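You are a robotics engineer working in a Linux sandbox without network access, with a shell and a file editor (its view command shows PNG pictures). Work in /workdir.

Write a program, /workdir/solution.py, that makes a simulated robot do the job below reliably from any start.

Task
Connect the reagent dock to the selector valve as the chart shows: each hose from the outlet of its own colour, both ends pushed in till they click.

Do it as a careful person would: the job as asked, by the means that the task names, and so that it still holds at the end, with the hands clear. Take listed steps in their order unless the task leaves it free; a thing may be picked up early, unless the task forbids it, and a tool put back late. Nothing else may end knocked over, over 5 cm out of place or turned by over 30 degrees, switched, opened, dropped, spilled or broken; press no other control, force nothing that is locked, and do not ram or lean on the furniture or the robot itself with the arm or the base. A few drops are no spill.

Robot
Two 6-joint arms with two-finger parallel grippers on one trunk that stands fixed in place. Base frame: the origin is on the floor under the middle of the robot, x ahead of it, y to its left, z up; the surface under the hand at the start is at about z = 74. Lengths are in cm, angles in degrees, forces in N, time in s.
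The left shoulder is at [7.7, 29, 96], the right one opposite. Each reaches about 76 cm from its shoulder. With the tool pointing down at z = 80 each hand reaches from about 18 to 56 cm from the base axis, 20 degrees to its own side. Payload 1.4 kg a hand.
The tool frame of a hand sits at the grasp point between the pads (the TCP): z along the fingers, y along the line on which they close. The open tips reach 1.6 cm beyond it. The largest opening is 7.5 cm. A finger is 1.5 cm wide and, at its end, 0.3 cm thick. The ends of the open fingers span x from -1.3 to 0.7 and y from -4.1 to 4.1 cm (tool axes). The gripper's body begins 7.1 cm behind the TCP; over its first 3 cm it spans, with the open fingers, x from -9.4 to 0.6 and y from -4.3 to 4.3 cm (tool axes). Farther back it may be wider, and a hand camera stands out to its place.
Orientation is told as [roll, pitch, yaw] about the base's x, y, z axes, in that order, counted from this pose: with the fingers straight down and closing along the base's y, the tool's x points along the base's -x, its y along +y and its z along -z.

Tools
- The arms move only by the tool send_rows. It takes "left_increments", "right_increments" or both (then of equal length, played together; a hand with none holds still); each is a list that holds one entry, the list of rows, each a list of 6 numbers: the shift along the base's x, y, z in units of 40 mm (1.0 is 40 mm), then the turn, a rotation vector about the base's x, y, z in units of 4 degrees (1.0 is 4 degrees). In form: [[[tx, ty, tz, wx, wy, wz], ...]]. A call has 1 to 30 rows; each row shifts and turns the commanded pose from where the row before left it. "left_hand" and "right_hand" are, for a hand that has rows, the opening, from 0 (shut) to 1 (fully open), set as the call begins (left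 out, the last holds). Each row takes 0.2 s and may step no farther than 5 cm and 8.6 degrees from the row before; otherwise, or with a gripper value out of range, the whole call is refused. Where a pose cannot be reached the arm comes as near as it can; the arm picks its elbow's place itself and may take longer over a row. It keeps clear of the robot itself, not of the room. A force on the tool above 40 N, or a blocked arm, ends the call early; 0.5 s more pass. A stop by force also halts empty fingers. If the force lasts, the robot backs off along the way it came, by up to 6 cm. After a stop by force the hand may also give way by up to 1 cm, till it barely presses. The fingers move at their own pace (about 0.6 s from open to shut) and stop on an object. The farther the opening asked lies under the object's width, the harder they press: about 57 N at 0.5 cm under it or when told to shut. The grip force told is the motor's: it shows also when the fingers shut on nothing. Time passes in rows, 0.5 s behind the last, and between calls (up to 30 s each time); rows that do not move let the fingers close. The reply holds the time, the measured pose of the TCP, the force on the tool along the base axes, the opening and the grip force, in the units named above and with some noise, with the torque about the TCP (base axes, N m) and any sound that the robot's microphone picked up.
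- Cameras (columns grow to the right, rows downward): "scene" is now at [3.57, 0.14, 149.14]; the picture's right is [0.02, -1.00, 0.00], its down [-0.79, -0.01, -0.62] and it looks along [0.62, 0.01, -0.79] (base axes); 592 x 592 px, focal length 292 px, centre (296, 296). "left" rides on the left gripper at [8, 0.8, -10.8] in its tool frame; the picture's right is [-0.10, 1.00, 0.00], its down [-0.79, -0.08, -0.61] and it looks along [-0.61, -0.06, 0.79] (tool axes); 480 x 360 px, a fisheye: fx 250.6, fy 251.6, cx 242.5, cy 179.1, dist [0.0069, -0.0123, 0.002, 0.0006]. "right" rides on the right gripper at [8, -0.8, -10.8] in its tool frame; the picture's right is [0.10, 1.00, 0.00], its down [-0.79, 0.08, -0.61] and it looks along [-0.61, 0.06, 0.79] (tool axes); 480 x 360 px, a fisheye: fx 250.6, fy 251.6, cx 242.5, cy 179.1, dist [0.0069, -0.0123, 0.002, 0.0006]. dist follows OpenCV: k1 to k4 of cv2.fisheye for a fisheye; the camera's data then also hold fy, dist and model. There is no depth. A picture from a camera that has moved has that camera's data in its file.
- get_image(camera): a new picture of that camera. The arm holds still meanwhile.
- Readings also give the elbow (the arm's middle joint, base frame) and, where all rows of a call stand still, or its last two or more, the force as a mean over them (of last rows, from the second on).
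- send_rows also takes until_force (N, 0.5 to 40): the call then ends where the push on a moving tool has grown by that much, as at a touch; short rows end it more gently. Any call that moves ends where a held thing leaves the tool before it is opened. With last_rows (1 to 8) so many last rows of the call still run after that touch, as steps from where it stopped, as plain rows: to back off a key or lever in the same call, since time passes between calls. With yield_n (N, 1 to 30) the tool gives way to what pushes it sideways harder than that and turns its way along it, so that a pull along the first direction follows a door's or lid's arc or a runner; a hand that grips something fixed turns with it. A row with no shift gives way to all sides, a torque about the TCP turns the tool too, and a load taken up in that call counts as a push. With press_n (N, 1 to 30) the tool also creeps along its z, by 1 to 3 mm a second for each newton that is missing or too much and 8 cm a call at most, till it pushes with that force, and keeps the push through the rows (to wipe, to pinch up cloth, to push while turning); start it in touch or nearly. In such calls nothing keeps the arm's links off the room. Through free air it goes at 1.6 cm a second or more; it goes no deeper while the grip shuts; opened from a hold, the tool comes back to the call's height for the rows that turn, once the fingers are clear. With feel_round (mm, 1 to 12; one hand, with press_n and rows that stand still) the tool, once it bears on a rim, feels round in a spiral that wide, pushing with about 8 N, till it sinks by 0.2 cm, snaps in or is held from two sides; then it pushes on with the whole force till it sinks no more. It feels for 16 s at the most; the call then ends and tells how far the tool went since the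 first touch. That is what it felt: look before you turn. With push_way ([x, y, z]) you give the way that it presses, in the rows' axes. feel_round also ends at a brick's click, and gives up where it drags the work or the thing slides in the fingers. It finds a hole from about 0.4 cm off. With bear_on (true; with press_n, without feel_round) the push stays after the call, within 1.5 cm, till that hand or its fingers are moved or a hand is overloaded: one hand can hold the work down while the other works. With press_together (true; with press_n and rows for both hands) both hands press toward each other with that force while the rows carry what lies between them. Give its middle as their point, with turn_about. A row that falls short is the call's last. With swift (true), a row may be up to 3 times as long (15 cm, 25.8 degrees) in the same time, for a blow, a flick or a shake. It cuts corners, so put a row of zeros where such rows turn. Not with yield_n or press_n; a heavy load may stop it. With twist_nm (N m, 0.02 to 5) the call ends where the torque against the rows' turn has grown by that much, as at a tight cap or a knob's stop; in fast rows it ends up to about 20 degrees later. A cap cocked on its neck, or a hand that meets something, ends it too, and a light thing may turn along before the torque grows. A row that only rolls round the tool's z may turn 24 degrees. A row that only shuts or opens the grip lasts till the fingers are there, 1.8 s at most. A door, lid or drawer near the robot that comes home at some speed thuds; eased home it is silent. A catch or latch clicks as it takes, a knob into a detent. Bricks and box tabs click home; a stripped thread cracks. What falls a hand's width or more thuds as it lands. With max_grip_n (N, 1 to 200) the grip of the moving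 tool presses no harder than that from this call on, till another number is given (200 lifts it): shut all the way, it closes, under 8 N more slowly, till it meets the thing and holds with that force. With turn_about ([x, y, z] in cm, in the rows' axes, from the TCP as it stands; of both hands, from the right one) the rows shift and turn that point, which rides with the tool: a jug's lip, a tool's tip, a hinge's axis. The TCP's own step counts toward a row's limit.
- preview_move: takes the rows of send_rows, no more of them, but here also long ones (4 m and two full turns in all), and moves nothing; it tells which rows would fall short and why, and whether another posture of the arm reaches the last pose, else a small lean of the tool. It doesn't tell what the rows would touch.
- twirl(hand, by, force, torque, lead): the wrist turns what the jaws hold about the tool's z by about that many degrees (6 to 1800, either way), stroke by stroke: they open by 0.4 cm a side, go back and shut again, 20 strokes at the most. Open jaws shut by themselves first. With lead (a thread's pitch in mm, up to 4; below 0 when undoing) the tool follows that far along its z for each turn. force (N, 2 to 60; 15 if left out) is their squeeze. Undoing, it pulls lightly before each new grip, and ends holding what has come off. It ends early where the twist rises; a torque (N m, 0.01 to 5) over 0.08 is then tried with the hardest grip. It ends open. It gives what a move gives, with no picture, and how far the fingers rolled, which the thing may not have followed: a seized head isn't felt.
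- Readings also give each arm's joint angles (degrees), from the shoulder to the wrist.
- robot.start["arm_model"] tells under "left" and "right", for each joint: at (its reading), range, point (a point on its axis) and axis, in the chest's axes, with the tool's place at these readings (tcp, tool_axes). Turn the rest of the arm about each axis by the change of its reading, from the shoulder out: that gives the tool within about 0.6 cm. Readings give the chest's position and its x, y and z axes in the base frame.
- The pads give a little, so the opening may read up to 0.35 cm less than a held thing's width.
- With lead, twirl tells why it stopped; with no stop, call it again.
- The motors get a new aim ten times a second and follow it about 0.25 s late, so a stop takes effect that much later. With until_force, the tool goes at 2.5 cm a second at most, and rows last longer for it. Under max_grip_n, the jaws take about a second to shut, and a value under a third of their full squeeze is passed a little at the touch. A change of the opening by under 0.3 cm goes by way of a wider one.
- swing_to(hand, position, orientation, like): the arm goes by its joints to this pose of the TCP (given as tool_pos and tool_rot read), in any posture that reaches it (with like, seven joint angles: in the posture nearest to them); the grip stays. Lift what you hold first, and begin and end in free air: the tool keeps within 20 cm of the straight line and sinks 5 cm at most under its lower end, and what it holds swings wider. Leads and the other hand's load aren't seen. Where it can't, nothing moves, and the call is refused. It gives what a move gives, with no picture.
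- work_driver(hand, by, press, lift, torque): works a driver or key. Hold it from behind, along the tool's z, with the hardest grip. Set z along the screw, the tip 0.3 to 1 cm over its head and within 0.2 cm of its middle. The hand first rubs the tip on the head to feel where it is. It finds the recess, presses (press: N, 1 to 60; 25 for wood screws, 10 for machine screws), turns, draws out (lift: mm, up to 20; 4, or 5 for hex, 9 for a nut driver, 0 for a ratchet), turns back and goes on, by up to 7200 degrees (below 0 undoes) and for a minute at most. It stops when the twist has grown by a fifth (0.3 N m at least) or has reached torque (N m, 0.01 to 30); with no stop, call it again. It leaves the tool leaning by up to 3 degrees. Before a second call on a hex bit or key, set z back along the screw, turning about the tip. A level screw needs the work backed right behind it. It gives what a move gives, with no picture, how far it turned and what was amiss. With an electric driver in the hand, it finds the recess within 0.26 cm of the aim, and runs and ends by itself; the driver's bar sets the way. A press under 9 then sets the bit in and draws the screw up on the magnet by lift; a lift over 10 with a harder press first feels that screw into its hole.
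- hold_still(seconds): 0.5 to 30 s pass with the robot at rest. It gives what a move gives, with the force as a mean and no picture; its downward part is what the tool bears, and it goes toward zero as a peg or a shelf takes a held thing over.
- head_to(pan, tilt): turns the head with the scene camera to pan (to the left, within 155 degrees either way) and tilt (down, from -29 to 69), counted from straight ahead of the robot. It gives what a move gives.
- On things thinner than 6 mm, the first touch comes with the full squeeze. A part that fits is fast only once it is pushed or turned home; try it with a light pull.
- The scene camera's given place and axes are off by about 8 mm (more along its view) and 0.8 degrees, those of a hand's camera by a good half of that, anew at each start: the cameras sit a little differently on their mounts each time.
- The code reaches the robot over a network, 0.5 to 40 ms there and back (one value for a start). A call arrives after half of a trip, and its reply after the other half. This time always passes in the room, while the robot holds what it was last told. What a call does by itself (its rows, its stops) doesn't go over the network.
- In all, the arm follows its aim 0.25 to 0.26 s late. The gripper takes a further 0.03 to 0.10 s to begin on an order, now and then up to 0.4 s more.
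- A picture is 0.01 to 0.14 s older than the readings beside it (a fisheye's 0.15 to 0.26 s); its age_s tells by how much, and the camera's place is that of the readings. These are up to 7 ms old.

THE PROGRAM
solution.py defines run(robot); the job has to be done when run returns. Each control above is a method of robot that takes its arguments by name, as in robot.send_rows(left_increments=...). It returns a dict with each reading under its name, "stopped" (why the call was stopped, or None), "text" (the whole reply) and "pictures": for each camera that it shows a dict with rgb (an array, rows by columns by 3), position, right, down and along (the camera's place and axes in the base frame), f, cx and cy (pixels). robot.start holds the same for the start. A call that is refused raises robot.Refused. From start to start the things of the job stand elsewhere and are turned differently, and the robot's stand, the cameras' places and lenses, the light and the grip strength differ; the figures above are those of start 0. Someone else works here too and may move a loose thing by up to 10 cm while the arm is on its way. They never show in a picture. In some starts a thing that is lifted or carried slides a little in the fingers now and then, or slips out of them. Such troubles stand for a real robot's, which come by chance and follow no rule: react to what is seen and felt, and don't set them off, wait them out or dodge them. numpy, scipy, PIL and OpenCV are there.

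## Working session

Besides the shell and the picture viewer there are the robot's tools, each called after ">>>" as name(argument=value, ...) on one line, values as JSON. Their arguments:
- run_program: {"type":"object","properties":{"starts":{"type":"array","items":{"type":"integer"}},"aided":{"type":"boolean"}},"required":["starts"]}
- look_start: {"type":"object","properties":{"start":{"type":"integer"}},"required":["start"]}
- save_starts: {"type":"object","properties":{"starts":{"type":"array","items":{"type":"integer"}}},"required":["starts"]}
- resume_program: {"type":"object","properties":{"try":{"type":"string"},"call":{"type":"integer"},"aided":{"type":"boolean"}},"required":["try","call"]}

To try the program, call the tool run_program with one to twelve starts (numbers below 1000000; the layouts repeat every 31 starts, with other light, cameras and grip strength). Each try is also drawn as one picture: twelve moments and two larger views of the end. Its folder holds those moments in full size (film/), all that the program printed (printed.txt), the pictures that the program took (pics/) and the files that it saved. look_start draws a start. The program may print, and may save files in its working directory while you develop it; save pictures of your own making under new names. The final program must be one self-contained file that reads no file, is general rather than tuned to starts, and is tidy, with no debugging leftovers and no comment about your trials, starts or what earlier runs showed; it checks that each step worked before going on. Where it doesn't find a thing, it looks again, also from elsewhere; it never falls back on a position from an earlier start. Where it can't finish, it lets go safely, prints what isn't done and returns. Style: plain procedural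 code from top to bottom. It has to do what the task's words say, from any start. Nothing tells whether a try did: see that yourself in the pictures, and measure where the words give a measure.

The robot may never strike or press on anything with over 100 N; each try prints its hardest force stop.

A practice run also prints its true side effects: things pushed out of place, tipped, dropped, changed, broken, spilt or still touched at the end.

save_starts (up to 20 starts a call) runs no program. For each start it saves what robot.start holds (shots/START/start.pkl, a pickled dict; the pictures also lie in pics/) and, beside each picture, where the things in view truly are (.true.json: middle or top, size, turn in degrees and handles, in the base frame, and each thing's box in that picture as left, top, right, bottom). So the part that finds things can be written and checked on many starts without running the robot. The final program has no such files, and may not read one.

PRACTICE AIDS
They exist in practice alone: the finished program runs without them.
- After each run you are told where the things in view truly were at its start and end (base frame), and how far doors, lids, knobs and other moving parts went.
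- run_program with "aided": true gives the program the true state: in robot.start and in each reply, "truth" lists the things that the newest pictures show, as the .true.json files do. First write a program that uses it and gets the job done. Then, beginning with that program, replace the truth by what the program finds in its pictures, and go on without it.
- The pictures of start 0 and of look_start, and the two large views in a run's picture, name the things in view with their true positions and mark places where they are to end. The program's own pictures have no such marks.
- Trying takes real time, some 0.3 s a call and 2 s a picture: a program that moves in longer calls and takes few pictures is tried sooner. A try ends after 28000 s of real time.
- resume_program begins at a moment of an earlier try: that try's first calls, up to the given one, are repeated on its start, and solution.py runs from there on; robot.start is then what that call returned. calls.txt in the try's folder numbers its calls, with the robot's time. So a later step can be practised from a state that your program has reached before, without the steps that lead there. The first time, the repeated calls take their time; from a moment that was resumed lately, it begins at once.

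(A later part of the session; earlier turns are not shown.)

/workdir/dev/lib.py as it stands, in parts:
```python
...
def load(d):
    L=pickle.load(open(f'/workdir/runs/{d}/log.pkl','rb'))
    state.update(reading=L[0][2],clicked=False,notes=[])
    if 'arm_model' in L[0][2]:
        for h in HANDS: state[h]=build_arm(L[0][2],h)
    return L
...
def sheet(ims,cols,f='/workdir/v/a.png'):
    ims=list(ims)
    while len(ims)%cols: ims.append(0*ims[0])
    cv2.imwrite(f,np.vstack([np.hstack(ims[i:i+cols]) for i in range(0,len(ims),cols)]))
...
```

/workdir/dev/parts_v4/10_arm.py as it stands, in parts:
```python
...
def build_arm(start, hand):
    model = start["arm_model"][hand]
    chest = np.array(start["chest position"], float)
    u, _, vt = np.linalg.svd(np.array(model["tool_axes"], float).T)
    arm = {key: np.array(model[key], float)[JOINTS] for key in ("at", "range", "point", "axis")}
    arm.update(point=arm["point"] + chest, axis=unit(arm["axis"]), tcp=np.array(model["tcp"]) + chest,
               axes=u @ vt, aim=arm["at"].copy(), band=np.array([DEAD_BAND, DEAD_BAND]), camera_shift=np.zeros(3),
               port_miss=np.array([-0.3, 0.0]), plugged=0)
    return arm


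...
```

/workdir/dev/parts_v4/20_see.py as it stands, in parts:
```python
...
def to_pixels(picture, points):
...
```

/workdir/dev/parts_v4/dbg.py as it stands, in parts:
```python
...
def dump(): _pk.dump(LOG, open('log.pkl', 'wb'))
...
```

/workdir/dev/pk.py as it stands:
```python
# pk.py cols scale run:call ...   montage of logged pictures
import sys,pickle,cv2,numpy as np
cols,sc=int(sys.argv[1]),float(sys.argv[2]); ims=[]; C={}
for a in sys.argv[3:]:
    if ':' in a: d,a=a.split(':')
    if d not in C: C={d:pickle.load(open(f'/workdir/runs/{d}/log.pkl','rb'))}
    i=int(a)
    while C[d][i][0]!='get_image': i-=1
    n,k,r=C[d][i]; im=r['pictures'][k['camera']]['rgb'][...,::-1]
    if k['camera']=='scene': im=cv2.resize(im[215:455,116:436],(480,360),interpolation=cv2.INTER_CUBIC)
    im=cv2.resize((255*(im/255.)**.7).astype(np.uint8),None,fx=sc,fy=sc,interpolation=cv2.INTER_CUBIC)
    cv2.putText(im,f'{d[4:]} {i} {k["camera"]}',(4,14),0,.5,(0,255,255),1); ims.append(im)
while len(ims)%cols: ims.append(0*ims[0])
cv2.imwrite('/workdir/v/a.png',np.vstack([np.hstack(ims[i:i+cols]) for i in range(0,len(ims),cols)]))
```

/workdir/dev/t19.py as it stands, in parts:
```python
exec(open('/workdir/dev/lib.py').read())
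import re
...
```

View /workdir/runs/045_start57/film.png

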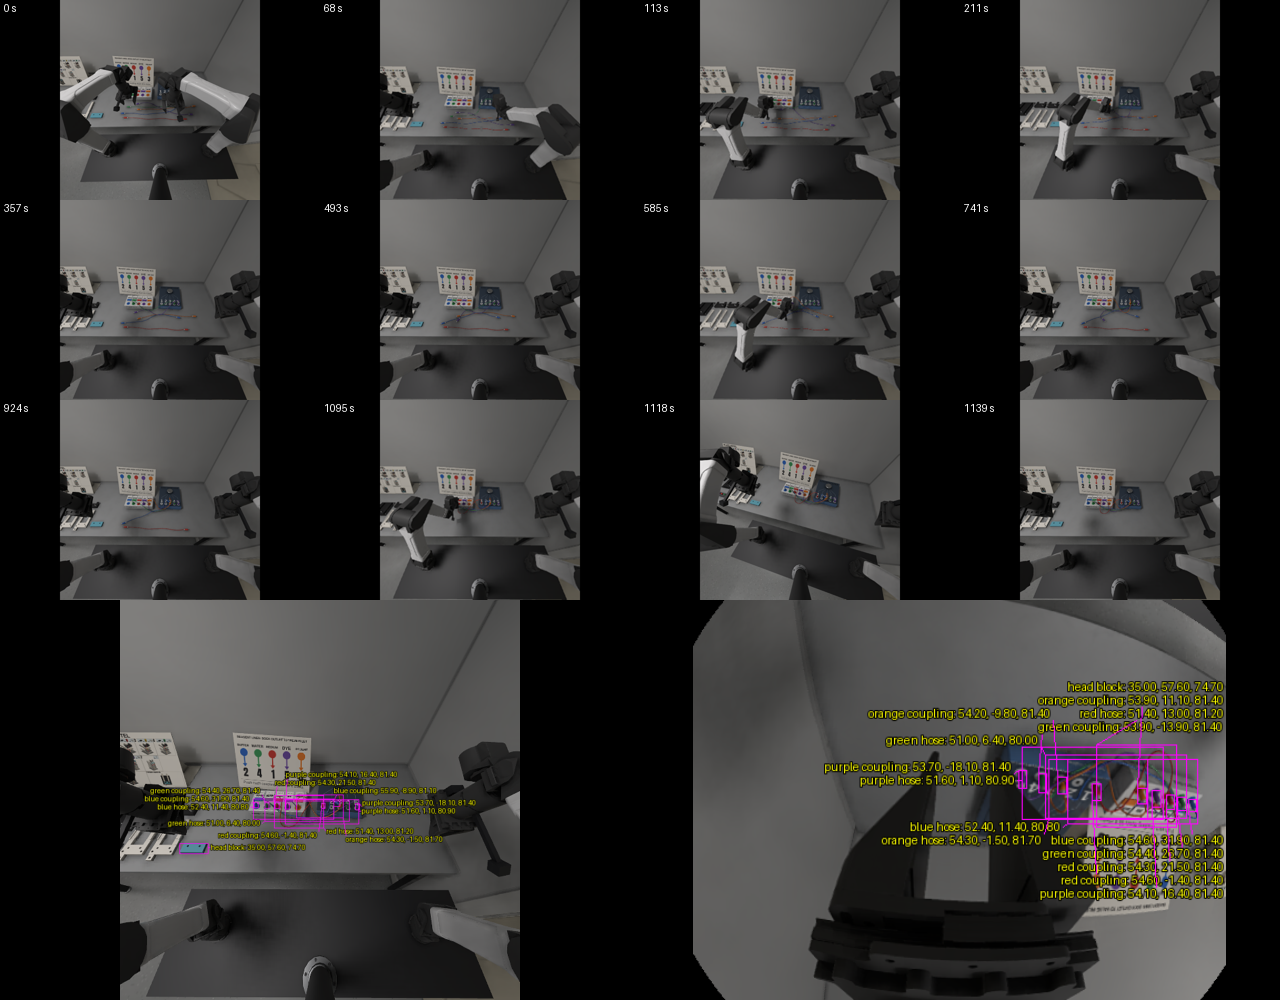

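```bash
cd /workdir; awk '$1>=628 && $1<=664' runs/045_start57/dbg.txt | cut -c1-260; cat dev/gp.py | head -30; python3 dev/gp.py 045_start57 628 12 4 0.8
```

```text
 628  1706  875.1   follow dock (array([0. , 0.2, 0. ]), np.float64(0.0), np.float32(0.82))
 628  1706  875.1   follow valve (array([-0.2,  0. ,  0. ]), np.float64(-1.0), np.float32(0.5))
 628  1707  875.1 STEP blue valve [ 40.35 -15.75  74.7 ] -115.05 {'hand': 'right', 'tilt': 27.0, 'flip': False, 'lean': 15.0, 'cost': np.float64(1.875)} plug  true ([42.9, -16.5, 74.6], 154.0, 90)
 631  1713  882.0   look (array([ 42.57, -16.37,  74.84]), -118) agree 1.0 true ([42.9, -16.5, 74.6], 154.0, 90)
 631  1713  882.0   rooms [1.6, 1.6]
 634  1720  884.8   look (array([ 42.53, -16.29,  74.94]), -118) agree 1.0 true ([42.9, -16.5, 74.6], 154.0, 90)
 635  1724  886.2     down 1.7 0.22 [ 0.06 -0.01  0.02] [-10.8, -6.8, 3.4]
 636  1730  887.5     down 0.7 0.33 [ 0.03  0.1  -0.01] [-10.6, -6.6, 3.3]
 637  1735  888.7     down 0.0 0.42 [0.09 0.09 0.01] [-10.9, -7.7, 4.6]
 639  1740  889.6   look (array([ 42.57, -16.24,  75.02]), -117) agree 1.0 true ([42.9, -16.4, 74.7], 155.0, 90)
 639  1740  889.6   off 0.43 0.08 0.02 True
 641  1749  891.7   look (array([ 42.65, -16.27,  74.87]), -120) agree 0.77 true ([43.0, -16.4, 74.6], 154.0, 90)
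 641  1749  891.7   gap 1.11
 641  1749  891.7   held [-0.02  0.01  1.61] ahead 0.69 below 1.4 nose [2.4  0.06 2.8 ] gap 1.11
 646  1782  899.4   wide (array([54.79, -5.16, 80.19]), array([ 1.7 , -1.19, -1.22])) (np.float64(0.7563224457806761), array([0.58, 1.  , 0.69, 0.78, 0.81]))
 648  1793  903.4   near (array([54.54, -5.31, 80.18]), array([ 1.98, -1.02, -0.8 ])) (np.float64(0.7221778303194278), array([0.47, 1.  , 0.61, 0.78, 0.81])) nose [52.32 -4.97 83.69] true ([52.5, -5.2, 86.1], 170.0, 2)
 651  1805  907.0   near (array([54.45, -5.26, 80.2 ]), array([ 2.02, -0.71, -0.5 ])) (np.float64(0.6351481413944003), array([0.36, 0.97, 0.33, 0.72, 0.81])) nose [54.04 -5.08 82.31] true ([54.3, -5.4, 84.7], 170.0, 1)
 654  1815  911.1     feel 0.0 [-0.88 -0.29 -0.17] ([53.5, -6.0, 82.6], 169.0, 1) [0.08 0.17]
 655  1816  912.0     feel 0.0 [-0.95 -0.15 -0.17] ([53.6, -6.0, 82.6], 169.0, 2) [0.2  0.26]
 656  1818  913.0     feel 0.2 [-0.6  -0.35 -0.2 ] ([53.7, -5.9, 82.7], 169.0, 4) [0.23 0.47]
 657  1821  913.9     feel 0.4 [-0.46 -0.22 -0.17] ([53.9, -5.8, 82.6], 169.0, 4) [0.29 0.6 ]
 658  1823  914.9     feel 0.6 [-0.23 -0.11 -0.21] ([54.1, -5.7, 82.6], 169.0, 4) [0.34 0.67]
 659  1826  916.0 TROUBLE the arm was stopped: stopped in row 2 (right hand): the held thing left the tool; the commanded pose is now the measured one
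 664  1839  923.6   follow dock (array([0., 0., 0.]), np.float64(1.0), np.float32(0.81))
 664  1839  923.6   follow valve (array([-0.2,  0. ,  0. ]), np.float64(-1.0), np.float32(0.51))
 664  1840  923.6 STEP blue dock [35.1 33.5 74.7] 113.56 {'hand': 'left', 'tilt': 27.0, 'flip': False, 'lean': 0.0, 'cost': np.float64(0.0)} plug  true ([36.2, 33.6, 74.7], -157.0, 90)
# gp.py run from count cols scale : montage of the pictures after a call
import sys,pickle,os
L=pickle.load(open('/workdir/runs/%s/log.pkl'%sys.argv[1],'rb'))
ids=[str(i) for i,l in enumerate(L) if i>=int(sys.argv[2]) and l[0]=='get_image'][:int(sys.argv[3])]
os.system('python3 /workdir/dev/pk.py %s %s %s:%s'%(sys.argv[4],sys.argv[5],sys.argv[1],' '.join(ids)))
```

View /workdir/v/a.png

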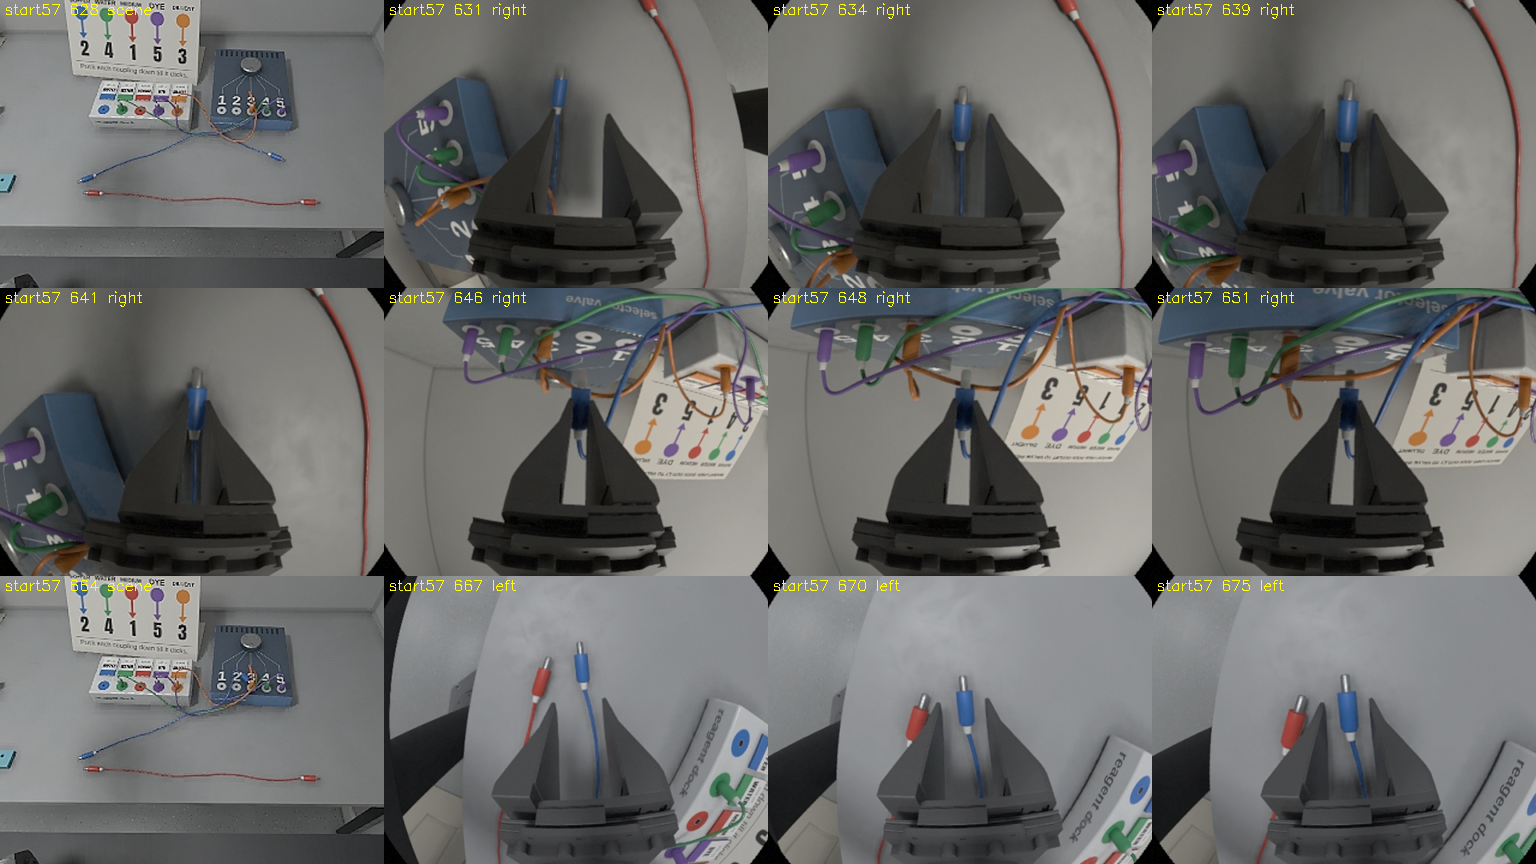

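```bash
cd /workdir; grep -E "STEP|TROUBLE|END|UNDER|GIVE" runs/045_start55/dbg.txt | sed -e "s/np.float64//g; s/'hand': //; s/'//g" | cut -c1-260; cat dev/pk.py; python3 - <<'E'
import pickle,os
L=pickle.load(open('/workdir/runs/045_start55/log.pkl','rb'))
ids=[str(i) for i,l in enumerate(L) if l[0]=='get_image' and l[1]['camera']=='scene']
print(ids)
os.system('python3 /workdir/dev/pk.py 4 0.8 045_start55:'+' '.join(ids[:20]))
E
```

```text
  10    19    9.7 UNDER 0.0
  11    35    9.7 STEP purple dock [47.2  35.75 74.7 ] 87.06 {left, tilt: 0.0, flip: False, lean: -10.0, cost: 0.8333333333333334} shift (array([44.2, 36.4, 74.7]), 80.11823242650891) true ([48.1, 37.8, 74.7], 0.0, 90)
  36    89   49.1 STEP purple dock [44.45 36.5  74.7 ] 73.27 {left, tilt: 27.0, flip: False, lean: 0.0, cost: (0.0)} plug  true ([45.2, 38.4, 74.7], -13.0, 90)
  74   175  105.0 STEP purple valve [ 47.7 -14.5  74.7] -78.29 {right, tilt: 27.0, flip: False, lean: 15.0, cost: (1.875)} plug  true ([47.8, -13.4, 74.6], 7.0, 90)
 116   259  162.5 STEP blue dock [42.45 51.25 74.7 ] 78.22 {left, tilt: 0.0, flip: True, lean: 0.0, cost: 0.0} shift (array([44.2, 48.4, 74.7]), 85.86622867100644) true ([43.4, 53.7, 74.7], -8.0, 90)
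 140   306  194.7 STEP blue dock [44.95 50.25 74.7 ] 62.1 {left, tilt: 0.0, flip: True, lean: 0.0, cost: 0.0} shift (array([42.2, 48.4, 74.7]), 87.4785288323173) true ([45.9, 52.6, 74.7], -27.0, 89)
 164   359  227.2 STEP blue dock [43.2  49.25 74.7 ] 60.95 {left, tilt: 0.0, flip: True, lean: 0.0, cost: 0.0} shift (array([40.2, 48.4, 74.7]), 88.74302559161299) true ([44.0, 51.5, 74.7], -28.0, 90)
 189   410  260.4 STEP green valve [ 35.2 -22.5  74.7] -90.6 {right, tilt: 27.0, flip: False, lean: 0.0, cost: (0.0)} plug  true ([35.1, -21.4, 74.6], -6.0, 90)
 232   527  315.6 STEP green dock [41.7  27.25 74.7 ] 79.04 {left, tilt: 27.0, flip: False, lean: 0.0, cost: (0.0)} plug  true ([42.2, 29.1, 74.6], -10.0, 90)
 275   627  374.2 STEP red dock [33.7  39.75 74.7 ] 71.41 {left, tilt: 27.0, flip: False, lean: 0.0, cost: (0.0)} plug  true ([34.6, 41.9, 74.6], 170.0, 90)
 314   807  430.6 STEP red valve [52.45  0.25 74.7 ] -103.57 {left, tilt: 0.0, flip: True, lean: -26.0, cost: 3.666666666666667, tight: body} shift (array([44.2, -1.6, 74.7]), -107.61471798010561) true ([52.8, 1.2, 74.6], 174.0, 90)
 329   836  454.8 TROUBLE the fingers did not get behind the red coupling
 334   848  461.9 STEP red valve [52.45  0.25 74.7 ] -102.3 {left, tilt: 0.0, flip: False, lean: 26.0, cost: 3.666666666666667, tight: body} shift (array([45.2, -1.6, 74.7]), -104.32775866812288) true ([52.8, 1.1, 74.7], 172.0, 89)
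 359   923  500.6 STEP red valve [52.45  0.25 74.7 ] -90.39 {right, tilt: 0.0, flip: False, lean: 26.0, cost: 3.666666666666667, tight: body} shift (array([45.2, -3.6, 74.7]), -93.30514740200935) true ([52.2, 0.4, 74.8], 179.0, 82)
 383   987  533.8 STEP red valve [48.2  -3.75 74.7 ] -105.18 {left, tilt: 0.0, flip: True, lean: -10.0, cost: 0.8333333333333334} shift (array([45.2, -5.6, 74.7]), -94.99197415630557) true ([48.3, -2.7, 74.8], 166.0, 85)
 411  1037  571.8 STEP red valve [48.2  -3.75 74.7 ] -111.05 {left, tilt: -12.0, flip: True, lean: -10.0, cost: 1.4333333333333333} shift (array([44.2, -3.6, 74.7]), -106.13210398344134) true ([47.8, -3.3, 74.8], 162.0, 83)
 450  1095  617.5 STEP red valve [46.45 -3.   74.7 ] -121.92 {left, tilt: -12.0, flip: True, lean: 0.0, cost: 0.6} shift (array([43.2, -3.6, 74.7]), -111.98223857650714) true ([46.4, -2.0, 74.8], 152.0, 84)
 488  1158  666.7 STEP red valve [46.45 -3.   74.7 ] -109.21 {left, tilt: 27.0, flip: False, lean: 15.0, cost: (1.875)} plug  true ([46.8, -2.3, 74.8], 156.0, 83)
 525  1257  709.8 TROUBLE the fingers do not get down round the red coupling
 530  1270  718.7 STEP red valve [51.45 -2.75 74.7 ] -99.23 {left, tilt: 0.0, flip: True, lean: -26.0, cost: 3.666666666666667, tight: body} shift (array([45.2, -1.6, 74.7]), -104.36886144947621) true ([51.9, -1.8, 74.8], 176.0, 87)
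 544  1298  741.7 TROUBLE the fingers did not get behind the red coupling
 549  1310  748.9 STEP red valve [51.45 -2.75 74.7 ] -99.67 {right, tilt: 0.0, flip: False, lean: 26.0, cost: 3.666666666666667, tight: body} shift (array([45.2, -1.6, 74.7]), -104.7444648697325) true ([51.9, -1.8, 74.7], 177.0, 90)
 574  1371  784.4 STEP red valve [46.45 -3.   74.7 ] -109.21 {left, tilt: 0.0, flip: False, lean: 0.0, cost: 0.0} shift (array([43.2, -1.6, 74.7]), -104.667108463463) true ([47.2, -1.4, 74.7], 160.0, 88)
 600  1427  822.0 STEP red valve [45.45 -1.   74.7 ] -121.13 {left, tilt: 0.0, flip: False, lean: 0.0, cost: 0.0} shift (array([42.2, -1.6, 74.7]), -111.30991411313425) true ([45.5, 0.0, 74.7], 151.0, 88)
 626  1482  860.0 STEP red valve [47.95 -2.   74.7 ] -107.54 {left, tilt: 27.0, flip: False, lean: 21.0, cost: (2.625)} plug  true ([48.2, -1.0, 74.7], 165.0, 89)
 639  1503  879.4 TROUBLE the fingers did not get the red coupling
 644  1516  888.2 STEP red valve [51.45 -2.75 74.7 ] -92.96 {left, tilt: -12.0, flip: True, lean: -26.0, cost: 4.266666666666667, tight: body} shift (array([45.2, -5.6, 74.7]), -93.50288482788157) true ([51.9, -1.3, 74.7], -178.0, 88)
 669  1578  922.2 STEP red valve [49.45 -4.5  74.7 ] -103.02 {left, tilt: 0.0, flip: True, lean: -26.0, cost: 3.666666666666667, tight: body} shift (array([45.2, -5.6, 74.7]), -97.89519626457009) true ([49.6, -3.3, 74.7], 172.0, 86)
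 693  1628  955.6 STEP red valve [49.45 -4.5  74.7 ] -101.95 {right, tilt: 0.0, flip: False, lean: 26.0, cost: 3.666666666666667, tight: body} shift (array([45.2, -5.6, 74.7]), -96.99840913104573) true ([49.5, -3.5, 74.7], 171.0, 87)
 719  1675  990.4 STEP blue valve [36.2  -0.25 74.7 ] -117.2 {left, tilt: 27.0, flip: False, lean: 0.0, cost: (0.0)} plug  true ([36.3, 0.7, 74.7], -31.0, 89)
 864  2006 1152.2 TROUBLE the coupling did not find its port in the valve
 877  2043 1173.6 STEP orange dock [35.45 30.75 74.7 ] 134.5 {left, tilt: 27.0, flip: False, lean: 0.0, cost: (0.0)} plug  true ([35.9, 32.8, 74.6], -136.0, 90)
 919  2125 1229.5 STEP orange valve [ 39.95 -16.25  74.7 ] -93.45 {right, tilt: 27.0, flip: False, lean: 0.0, cost: (0.0)} plug  true ([40.0, -15.0, 74.6], 175.0, 90)
 961  2249 1286.3 STEP blue valve [36.2  -5.75 74.7 ] 129.56 {right, tilt: 27.0, flip: False, lean: 0.0, cost: (0.0)} plug  true ([36.1, -4.2, 74.6], -146.0, 90)
1066  2589 1406.5 TROUBLE the blue coupling does not click into the valve
1079  2625 1426.3 STEP blue valve [33.95 -5.   74.7 ] 118.25 {right, tilt: 27.0, flip: False, lean: 0.0, cost: (0.0)} plug  true ([33.9, -3.5, 74.7], -157.0, 90)
1187  2933 1550.0 TROUBLE the blue coupling does not click into the valve
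1200  3001 1570.4 STEP blue valve [32.2  -4.25 74.7 ] 102.71 {right, tilt: 27.0, flip: False, lean: 0.0, cost: (0.0)} plug  true ([32.3, -2.7, 74.7], -172.0, 90)
1240  3128 1624.8 STEP blue dock [43.45 33.25 74.7 ] 101.99 {left, tilt: 27.0, flip: False, lean: -21.0, cost: (2.625)} plug  true ([44.2, 35.2, 74.6], 14.0, 90)
1296  3331 1704.3 END {blue: [], green: [], red: [valve], purple: [], orange: []} {blue: 8, green: 2, red: 16, purple: 3, orange: 2}
# pk.py cols scale run:call ...   montage of logged pictures
import sys,pickle,cv2,numpy as np
cols,sc=int(sys.argv[1]),float(sys.argv[2]); ims=[]; C={}
for a in sys.argv[3:]:
    if ':' in a: d,a=a.split(':')
    if d not in C: C={d:pickle.load(open(f'/workdir/runs/{d}/log.pkl','rb'))}
    i=int(a)
    while C[d][i][0]!='get_image': i-=1
    n,k,r=C[d][i]; im=r['pictures'][k['camera']]['rgb'][...,::-1]
    if k['camera']=='scene': im=cv2.resize(im[215:455,116:436],(480,360),interpolation=cv2.INTER_CUBIC)
    im=cv2.resize((255*(im/255.)**.7).astype(np.uint8),None,fx=sc,fy=sc,interpolation=cv2.INTER_CUBIC)
    cv2.putText(im,f'{d[4:]} {i} {k["camera"]}',(4,14),0,.5,(0,255,255),1); ims.append(im)
while len(ims)%cols: ims.append(0*ims[0])
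cv2.imwrite('/workdir/v/a.png',np.vstack([np.hstack(ims[i:i+cols]) for i in range(0,len(ims),cols)]))
['9', '10', '11', '36', '74', '116', '140', '164', '189', '232', '275', '314', '334', '359', '383', '411', '450', '488', '530', '549', '574', '600', '626', '644', '669', '693', '719', '877', '919', '961', '1079', '1200', '1240', '1281', '1283', '1286', '1296']
```

View /workdir/v/a.png

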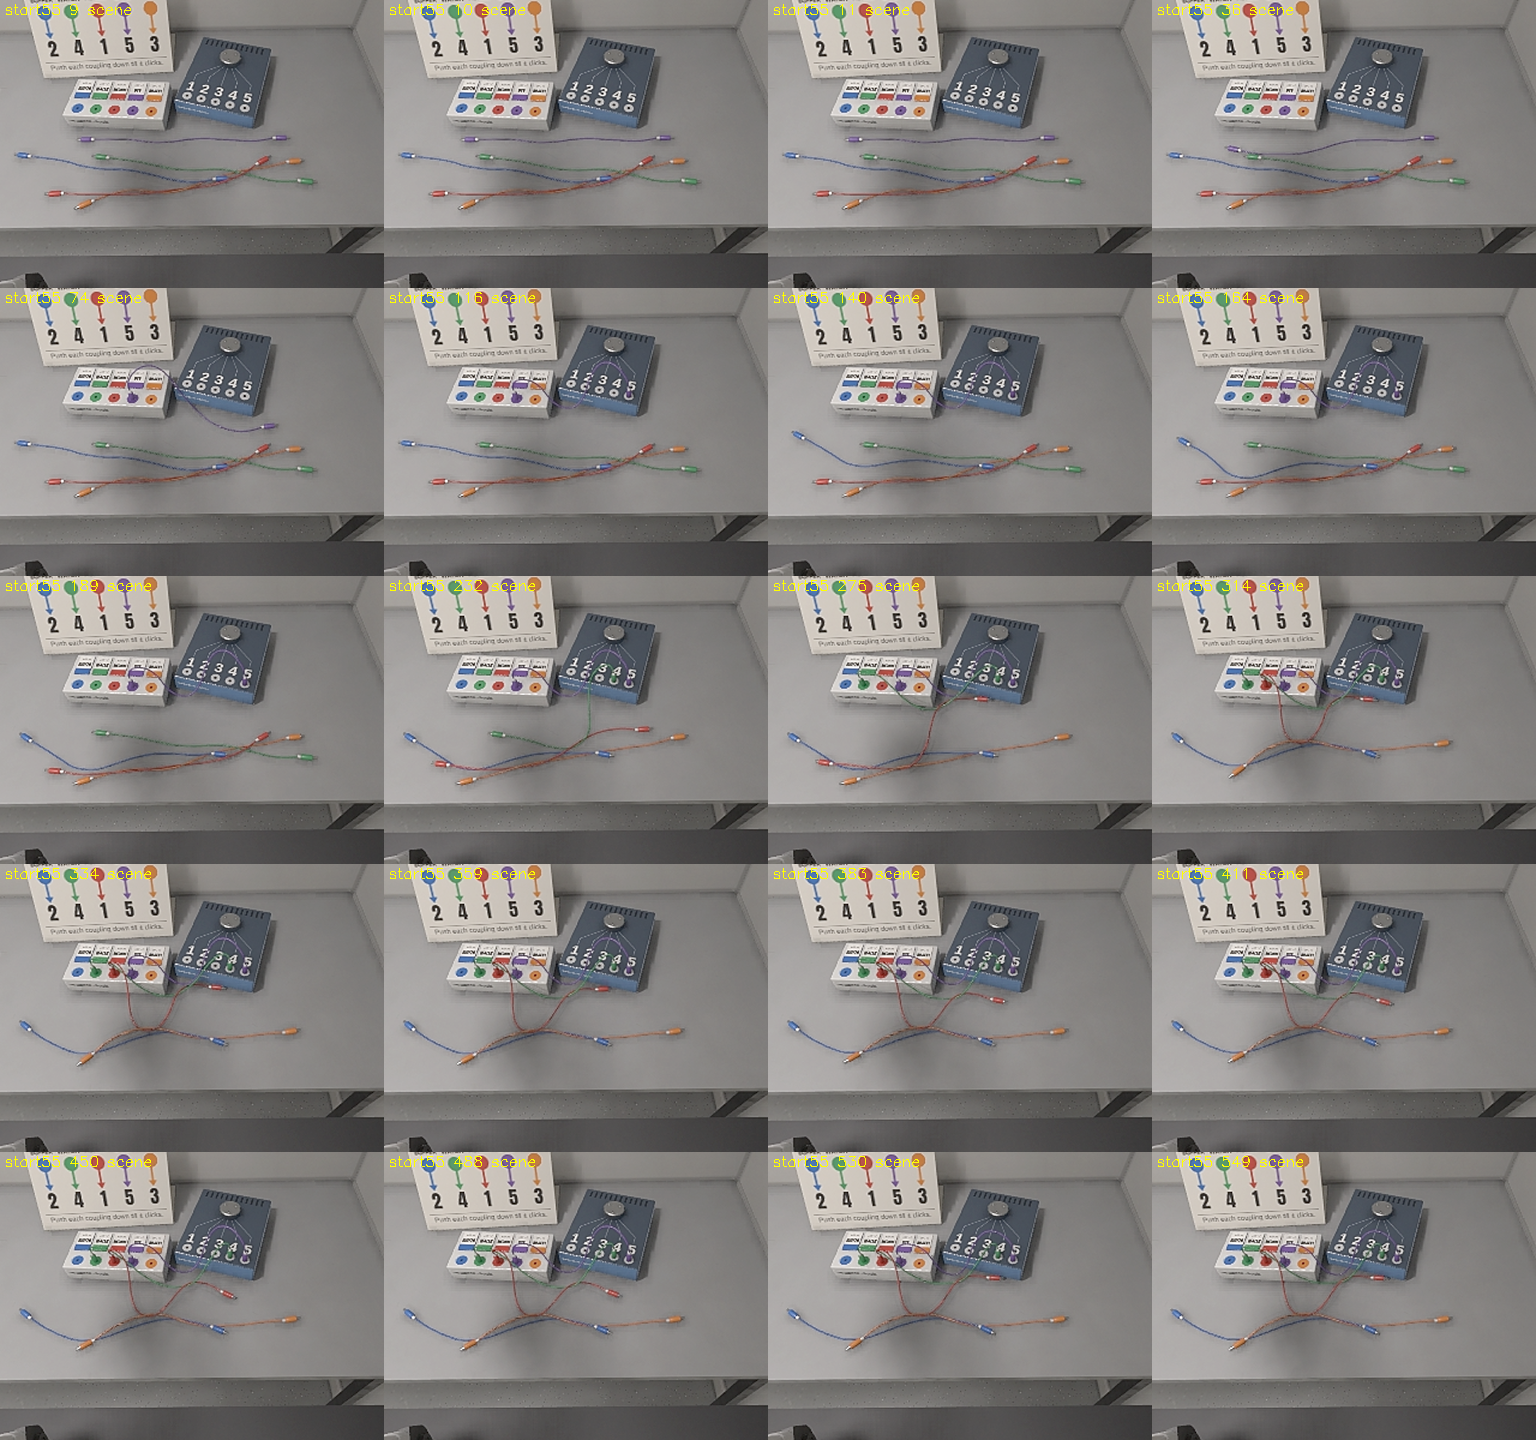

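```bash
cd /workdir; ls shots | tr '\n' ' '; ls shots/0 shots/0/*; grep -h "held" runs/045_*/dbg.txt runs/037_*/dbg.txt | grep ahead | awk '{for(i=1;i<=NF;i++){if($i=="below")b=$(i+1); if($i=="gap")g=$(i+1)}; print g, b}' | sort -n | awk '{printf "%s/%s ", $1,$2}' | fold -w 200 | head -8; grep -h TROUBLE runs/045_*/dbg.txt runs/037_*/dbg.txt | cut -c19-90 | sed -E 's/(blue|green|red|purple|orange)/X/' | sort | uniq -c | sort -rn
```

```text
0 1 10 11 12 13 14 15 16 17 18 19 2 20 21 22 23 24 25 26 27 28 29 3 30 4 5 6 7 8 9 shots/0/start.pkl

shots/0:
pics
start.pkl

shots/0/pics:
000_left.json
000_left.png
000_left.true.json
000_right.json
000_right.png
000_right.true.json
000_scene.json
000_scene.png
000_scene.true.json
1.06/1.34 1.11/1.4 1.11/1.85 1.14/1.23 1.15/0.75 1.16/0.76 1.16/0.77 1.16/0.8 1.16/1.03 1.16/1.06 1.16/1.19 1.16/1.33 1.17/0.68 1.17/0.86 1.17/0.86 1.17/0.88 1.17/0.9 1.17/0.91 1.17/0.91 1.17/0.92 1.1
7/0.93 1.17/0.96 1.17/0.99 1.17/1.08 1.17/1.17 1.17/1.34 1.17/1.72 1.18/0.55 1.18/0.56 1.18/0.63 1.18/0.67 1.18/0.71 1.18/0.72 1.18/0.75 1.18/0.76 1.18/0.8 1.18/0.81 1.18/0.82 1.18/0.84 1.18/0.86 1.18
/0.86 1.18/0.9 1.18/0.9 1.18/0.9 1.18/0.95 1.18/0.97 1.18/0.99 1.18/1.0 1.18/1.01 1.18/1.01 1.18/1.03 1.18/1.06 1.18/1.08 1.18/1.13 1.18/1.15 1.18/1.16 1.18/1.26 1.18/1.3 1.18/1.38 1.18/1.43 1.18/1.43
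 1.18/1.51 1.18/1.58 1.18/1.69 1.19/0.49 1.19/0.56 1.19/0.58 1.19/0.64 1.19/0.67 1.19/0.68 1.19/0.72 1.19/0.73 1.19/0.73 1.19/0.75 1.19/0.8 1.19/0.8 1.19/0.81 1.19/0.81 1.19/0.81 1.19/0.81 1.19/0.84 1
.19/0.86 1.19/0.88 1.19/0.88 1.19/0.91 1.19/0.91 1.19/0.92 1.19/0.92 1.19/0.92 1.19/0.92 1.19/0.93 1.19/0.95 1.19/0.96 1.19/0.99 1.19/1.0 1.19/1.02 1.19/1.03 1.19/1.03 1.19/1.03 1.19/1.04 1.19/1.04 1.
19/1.06 1.19/1.07 1.19/1.07 1.19/1.15 1.19/1.16 1.19/1.18 1.19/1.19 1.19/1.23 1.19/1.26 1.19/1.27 1.19/1.32 1.19/1.41 1.2/0.59 1.2/0.71 1.2/0.75 1.2/0.76 1.2/0.77 1.2/0.77 1.2/0.79 1.2/0.8 1.2/0.8 1.2
/0.81 1.2/0.81 1.2/0.81 1.2/0.85 1.2/0.85 1.2/0.86 1.2/0.86 1.2/0.87 1.2/0.89 1.2/0.89 1.2/0.9 1.2/0.91 1.2/0.91 1.2/0.93 1.2/0.96 1.2/0.98 1.2/0.98 1.2/0.99 1.2/1.02 1.2/1.03 1.2/1.03 1.2/1.03 1.2/1.
03 1.2/1.04 1.2/1.04 1.2/1.04 1.2/1.07 1.2/1.08 1.2/1.08 1.2/1.08 1.2/1.09 1.2/1.09 1.2/1.11 1.2/1.14 1.2/1.14 1.2/1.17 1.2/1.2 1.2/1.22 1.2/1.22 1.2/1.22 1.2/1.23 1.2/1.24 1.2/1.27 1.2/1.28 1.2/1.31 
      7 TROUBLE the fingers do not get down round the X coupling
      7 TROUBLE the fingers did not get the X coupling
      6 TROUBLE the fingers did not get behind the X coupling
      6 TROUBLE the X coupling does not click into the valve
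      3 TROUBLE the arm was stopped: stopped in row 1 (left hand): the arm was b
      2 TROUBLE the coupling did not find its port in the valve
      2 TROUBLE the arm was stopped: stopped in row 2 (left hand): the held thin
      2 TROUBLE the X coupling sits badly in the fingers
      1 TROUBLE the fingers did not get the dock's cartridge
      1 TROUBLE the arm was stopped: stopped in row 8 (left hand): the held thin
      1 TROUBLE the arm was stopped: stopped in row 4 (left hand): the held thin
      1 TROUBLE the arm was stopped: stopped in row 2 (right hand): the held thi
      1 TROUBLE the X coupling does not lie as it seemed to
      1 TROUBLE the X coupling does not click into the dock
      1 TROUBLE the X coupling did not find its port in the dock
```

```bash
cd /workdir; cat dev/lib.py; python3 - <<'E'
import pickle,glob,cv2,numpy as np,re
best={}
for d in sorted(glob.glob('runs/0[2-4]*_start*')):
    s=int(d.split('start')[1])%31
    best[s]=best.get(s,[])+[d]
print({k:v[-1][5:] for k,v in sorted(best.items())})
E
```

```text
import pickle,sys,glob,os
for _f in sorted(glob.glob('/workdir/dev/parts/[0-9]*.py')): exec(compile(open(_f).read(),_f,'exec'))
np.set_printoptions(precision=2,suppress=True,linewidth=220)
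def load(d):
    L=pickle.load(open(f'/workdir/runs/{d}/log.pkl','rb'))
    state.update(reading=L[0][2],clicked=False,notes=[])
    if 'arm_model' in L[0][2]:
        for h in HANDS: state[h]=build_arm(L[0][2],h)
    return L
import json
def layout(s):
    T=[]
    for f in sorted(glob.glob(f'/workdir/shots/{s%31}/pics/*.true.json')):
        j=json.load(open(f)); j=j if isinstance(j,list) else j.get('things',j)
        for t in j:
            if not any(t['name']==o['name'] and np.linalg.norm(np.array(t['centre'])-o['centre'])<.5 for o in T): T.append(t)
    return T
class Fake:
    def __init__(s,pic): s.pic=pic
    def get_image(s,camera): return {'pictures':{camera:s.pic}}
def pics(L):
    for i,(n,k,r) in enumerate(L):
        if 'left_tool_pos' in r: state['reading']=r
        if n=='get_image':
            state['robot']=Fake(r['pictures'][k['camera']]); yield i,k['camera']
def draw(p,sc=2,g=.7):
    a=cv2.resize((255*(p['rgb'][...,::-1]/255.)**g).astype(np.uint8),None,fx=sc,fy=sc,interpolation=cv2.INTER_CUBIC)
    if 'fit' in state:
        for q,k in zip(*state['fit'][3:]): cv2.circle(a,tuple(int(v) for v in (q+.5)*sc),1,(0,255,255) if k else (0,0,255),-1)
    return a
def sheet(ims,cols,f='/workdir/v/a.png'):
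    ims=list(ims)
    while len(ims)%cols: ims.append(0*ims[0])
    cv2.imwrite(f,np.vstack([np.hstack(ims[i:i+cols]) for i in range(0,len(ims),cols)]))
def dbg(*a): pass
def truth(*a): return None
{0: '021_start0', 1: '021_start1', 2: '035_start2', 3: '035_start3', 4: '022_start4', 5: '035_start5', 6: '022_start6', 7: '045_start69', 8: '022_start8', 9: '035_start9', 10: '035_start10', 11: '021_start11', 12: '022_start12', 13: '045_start75', 14: '037_start14', 15: '045_start46', 16: '022_start16', 17: '045_start48', 18: '045_start80', 19: '037_start19', 20: '037_start20', 21: '041_start21', 22: '045_start53', 23: '037_start23', 24: '045_start55', 25: '037_start25', 26: '045_start57', 27: '037_start27', 28: '037_start28', 29: '045_start29', 30: '045_start30'}
```

```bash
cd /workdir; cat > dev/t20.py <<'E'
exec(open('/workdir/dev/lib.py').read())
R={0: '021_start0', 1: '021_start1', 2: '035_start2', 3: '035_start3', 4: '022_start4', 5: '035_start5', 6: '022_start6', 7: '045_start69', 8: '022_start8', 9: '035_start9', 10: '035_start10', 11: '021_start11', 12: '022_start12', 13: '045_start75', 14: '037_start14', 15: '045_start46', 16: '022_start16', 17: '045_start48', 18: '045_start80', 19: '037_start19', 20: '037_start20', 21: '041_start21', 22: '045_start53', 23: '037_start23', 24: '045_start55', 25: '037_start25', 26: '045_start57', 27: '037_start27', 28: '037_start28', 29: '045_start29', 30: '045_start30'}
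ims=[];first={}
for s,d in R.items():
    L=pickle.load(open(f'/workdir/runs/{d}/log.pkl','rb'))
    p=next(r['pictures']['scene'] for n,k,r in L if n=='get_image' and k['camera']=='scene'); first[s]=p
    p=dict(p,position=np.array(p['position']))
    x,y=np.meshgrid(np.arange(58,18,-.25),np.arange(58,-42,-.25),indexing='ij')
    px=to_pixels(p,np.stack([x,y,0*x+74.3],-1)).astype(np.float32)
    im=cv2.remap(p['rgb'][...,::-1],px[...,0],px[...,1],cv2.INTER_CUBIC)
    im=np.clip(im*(150/np.median(im)),0,255).astype(np.uint8)
    cv2.putText(im,str(s),(4,14),0,.5,(0,255,255),1); ims.append(im)
pickle.dump(first,open('/workdir/dev/first.pkl','wb'))
sheet(ims,4)
E
python3 dev/t20.py
```

```text
(no output)
```

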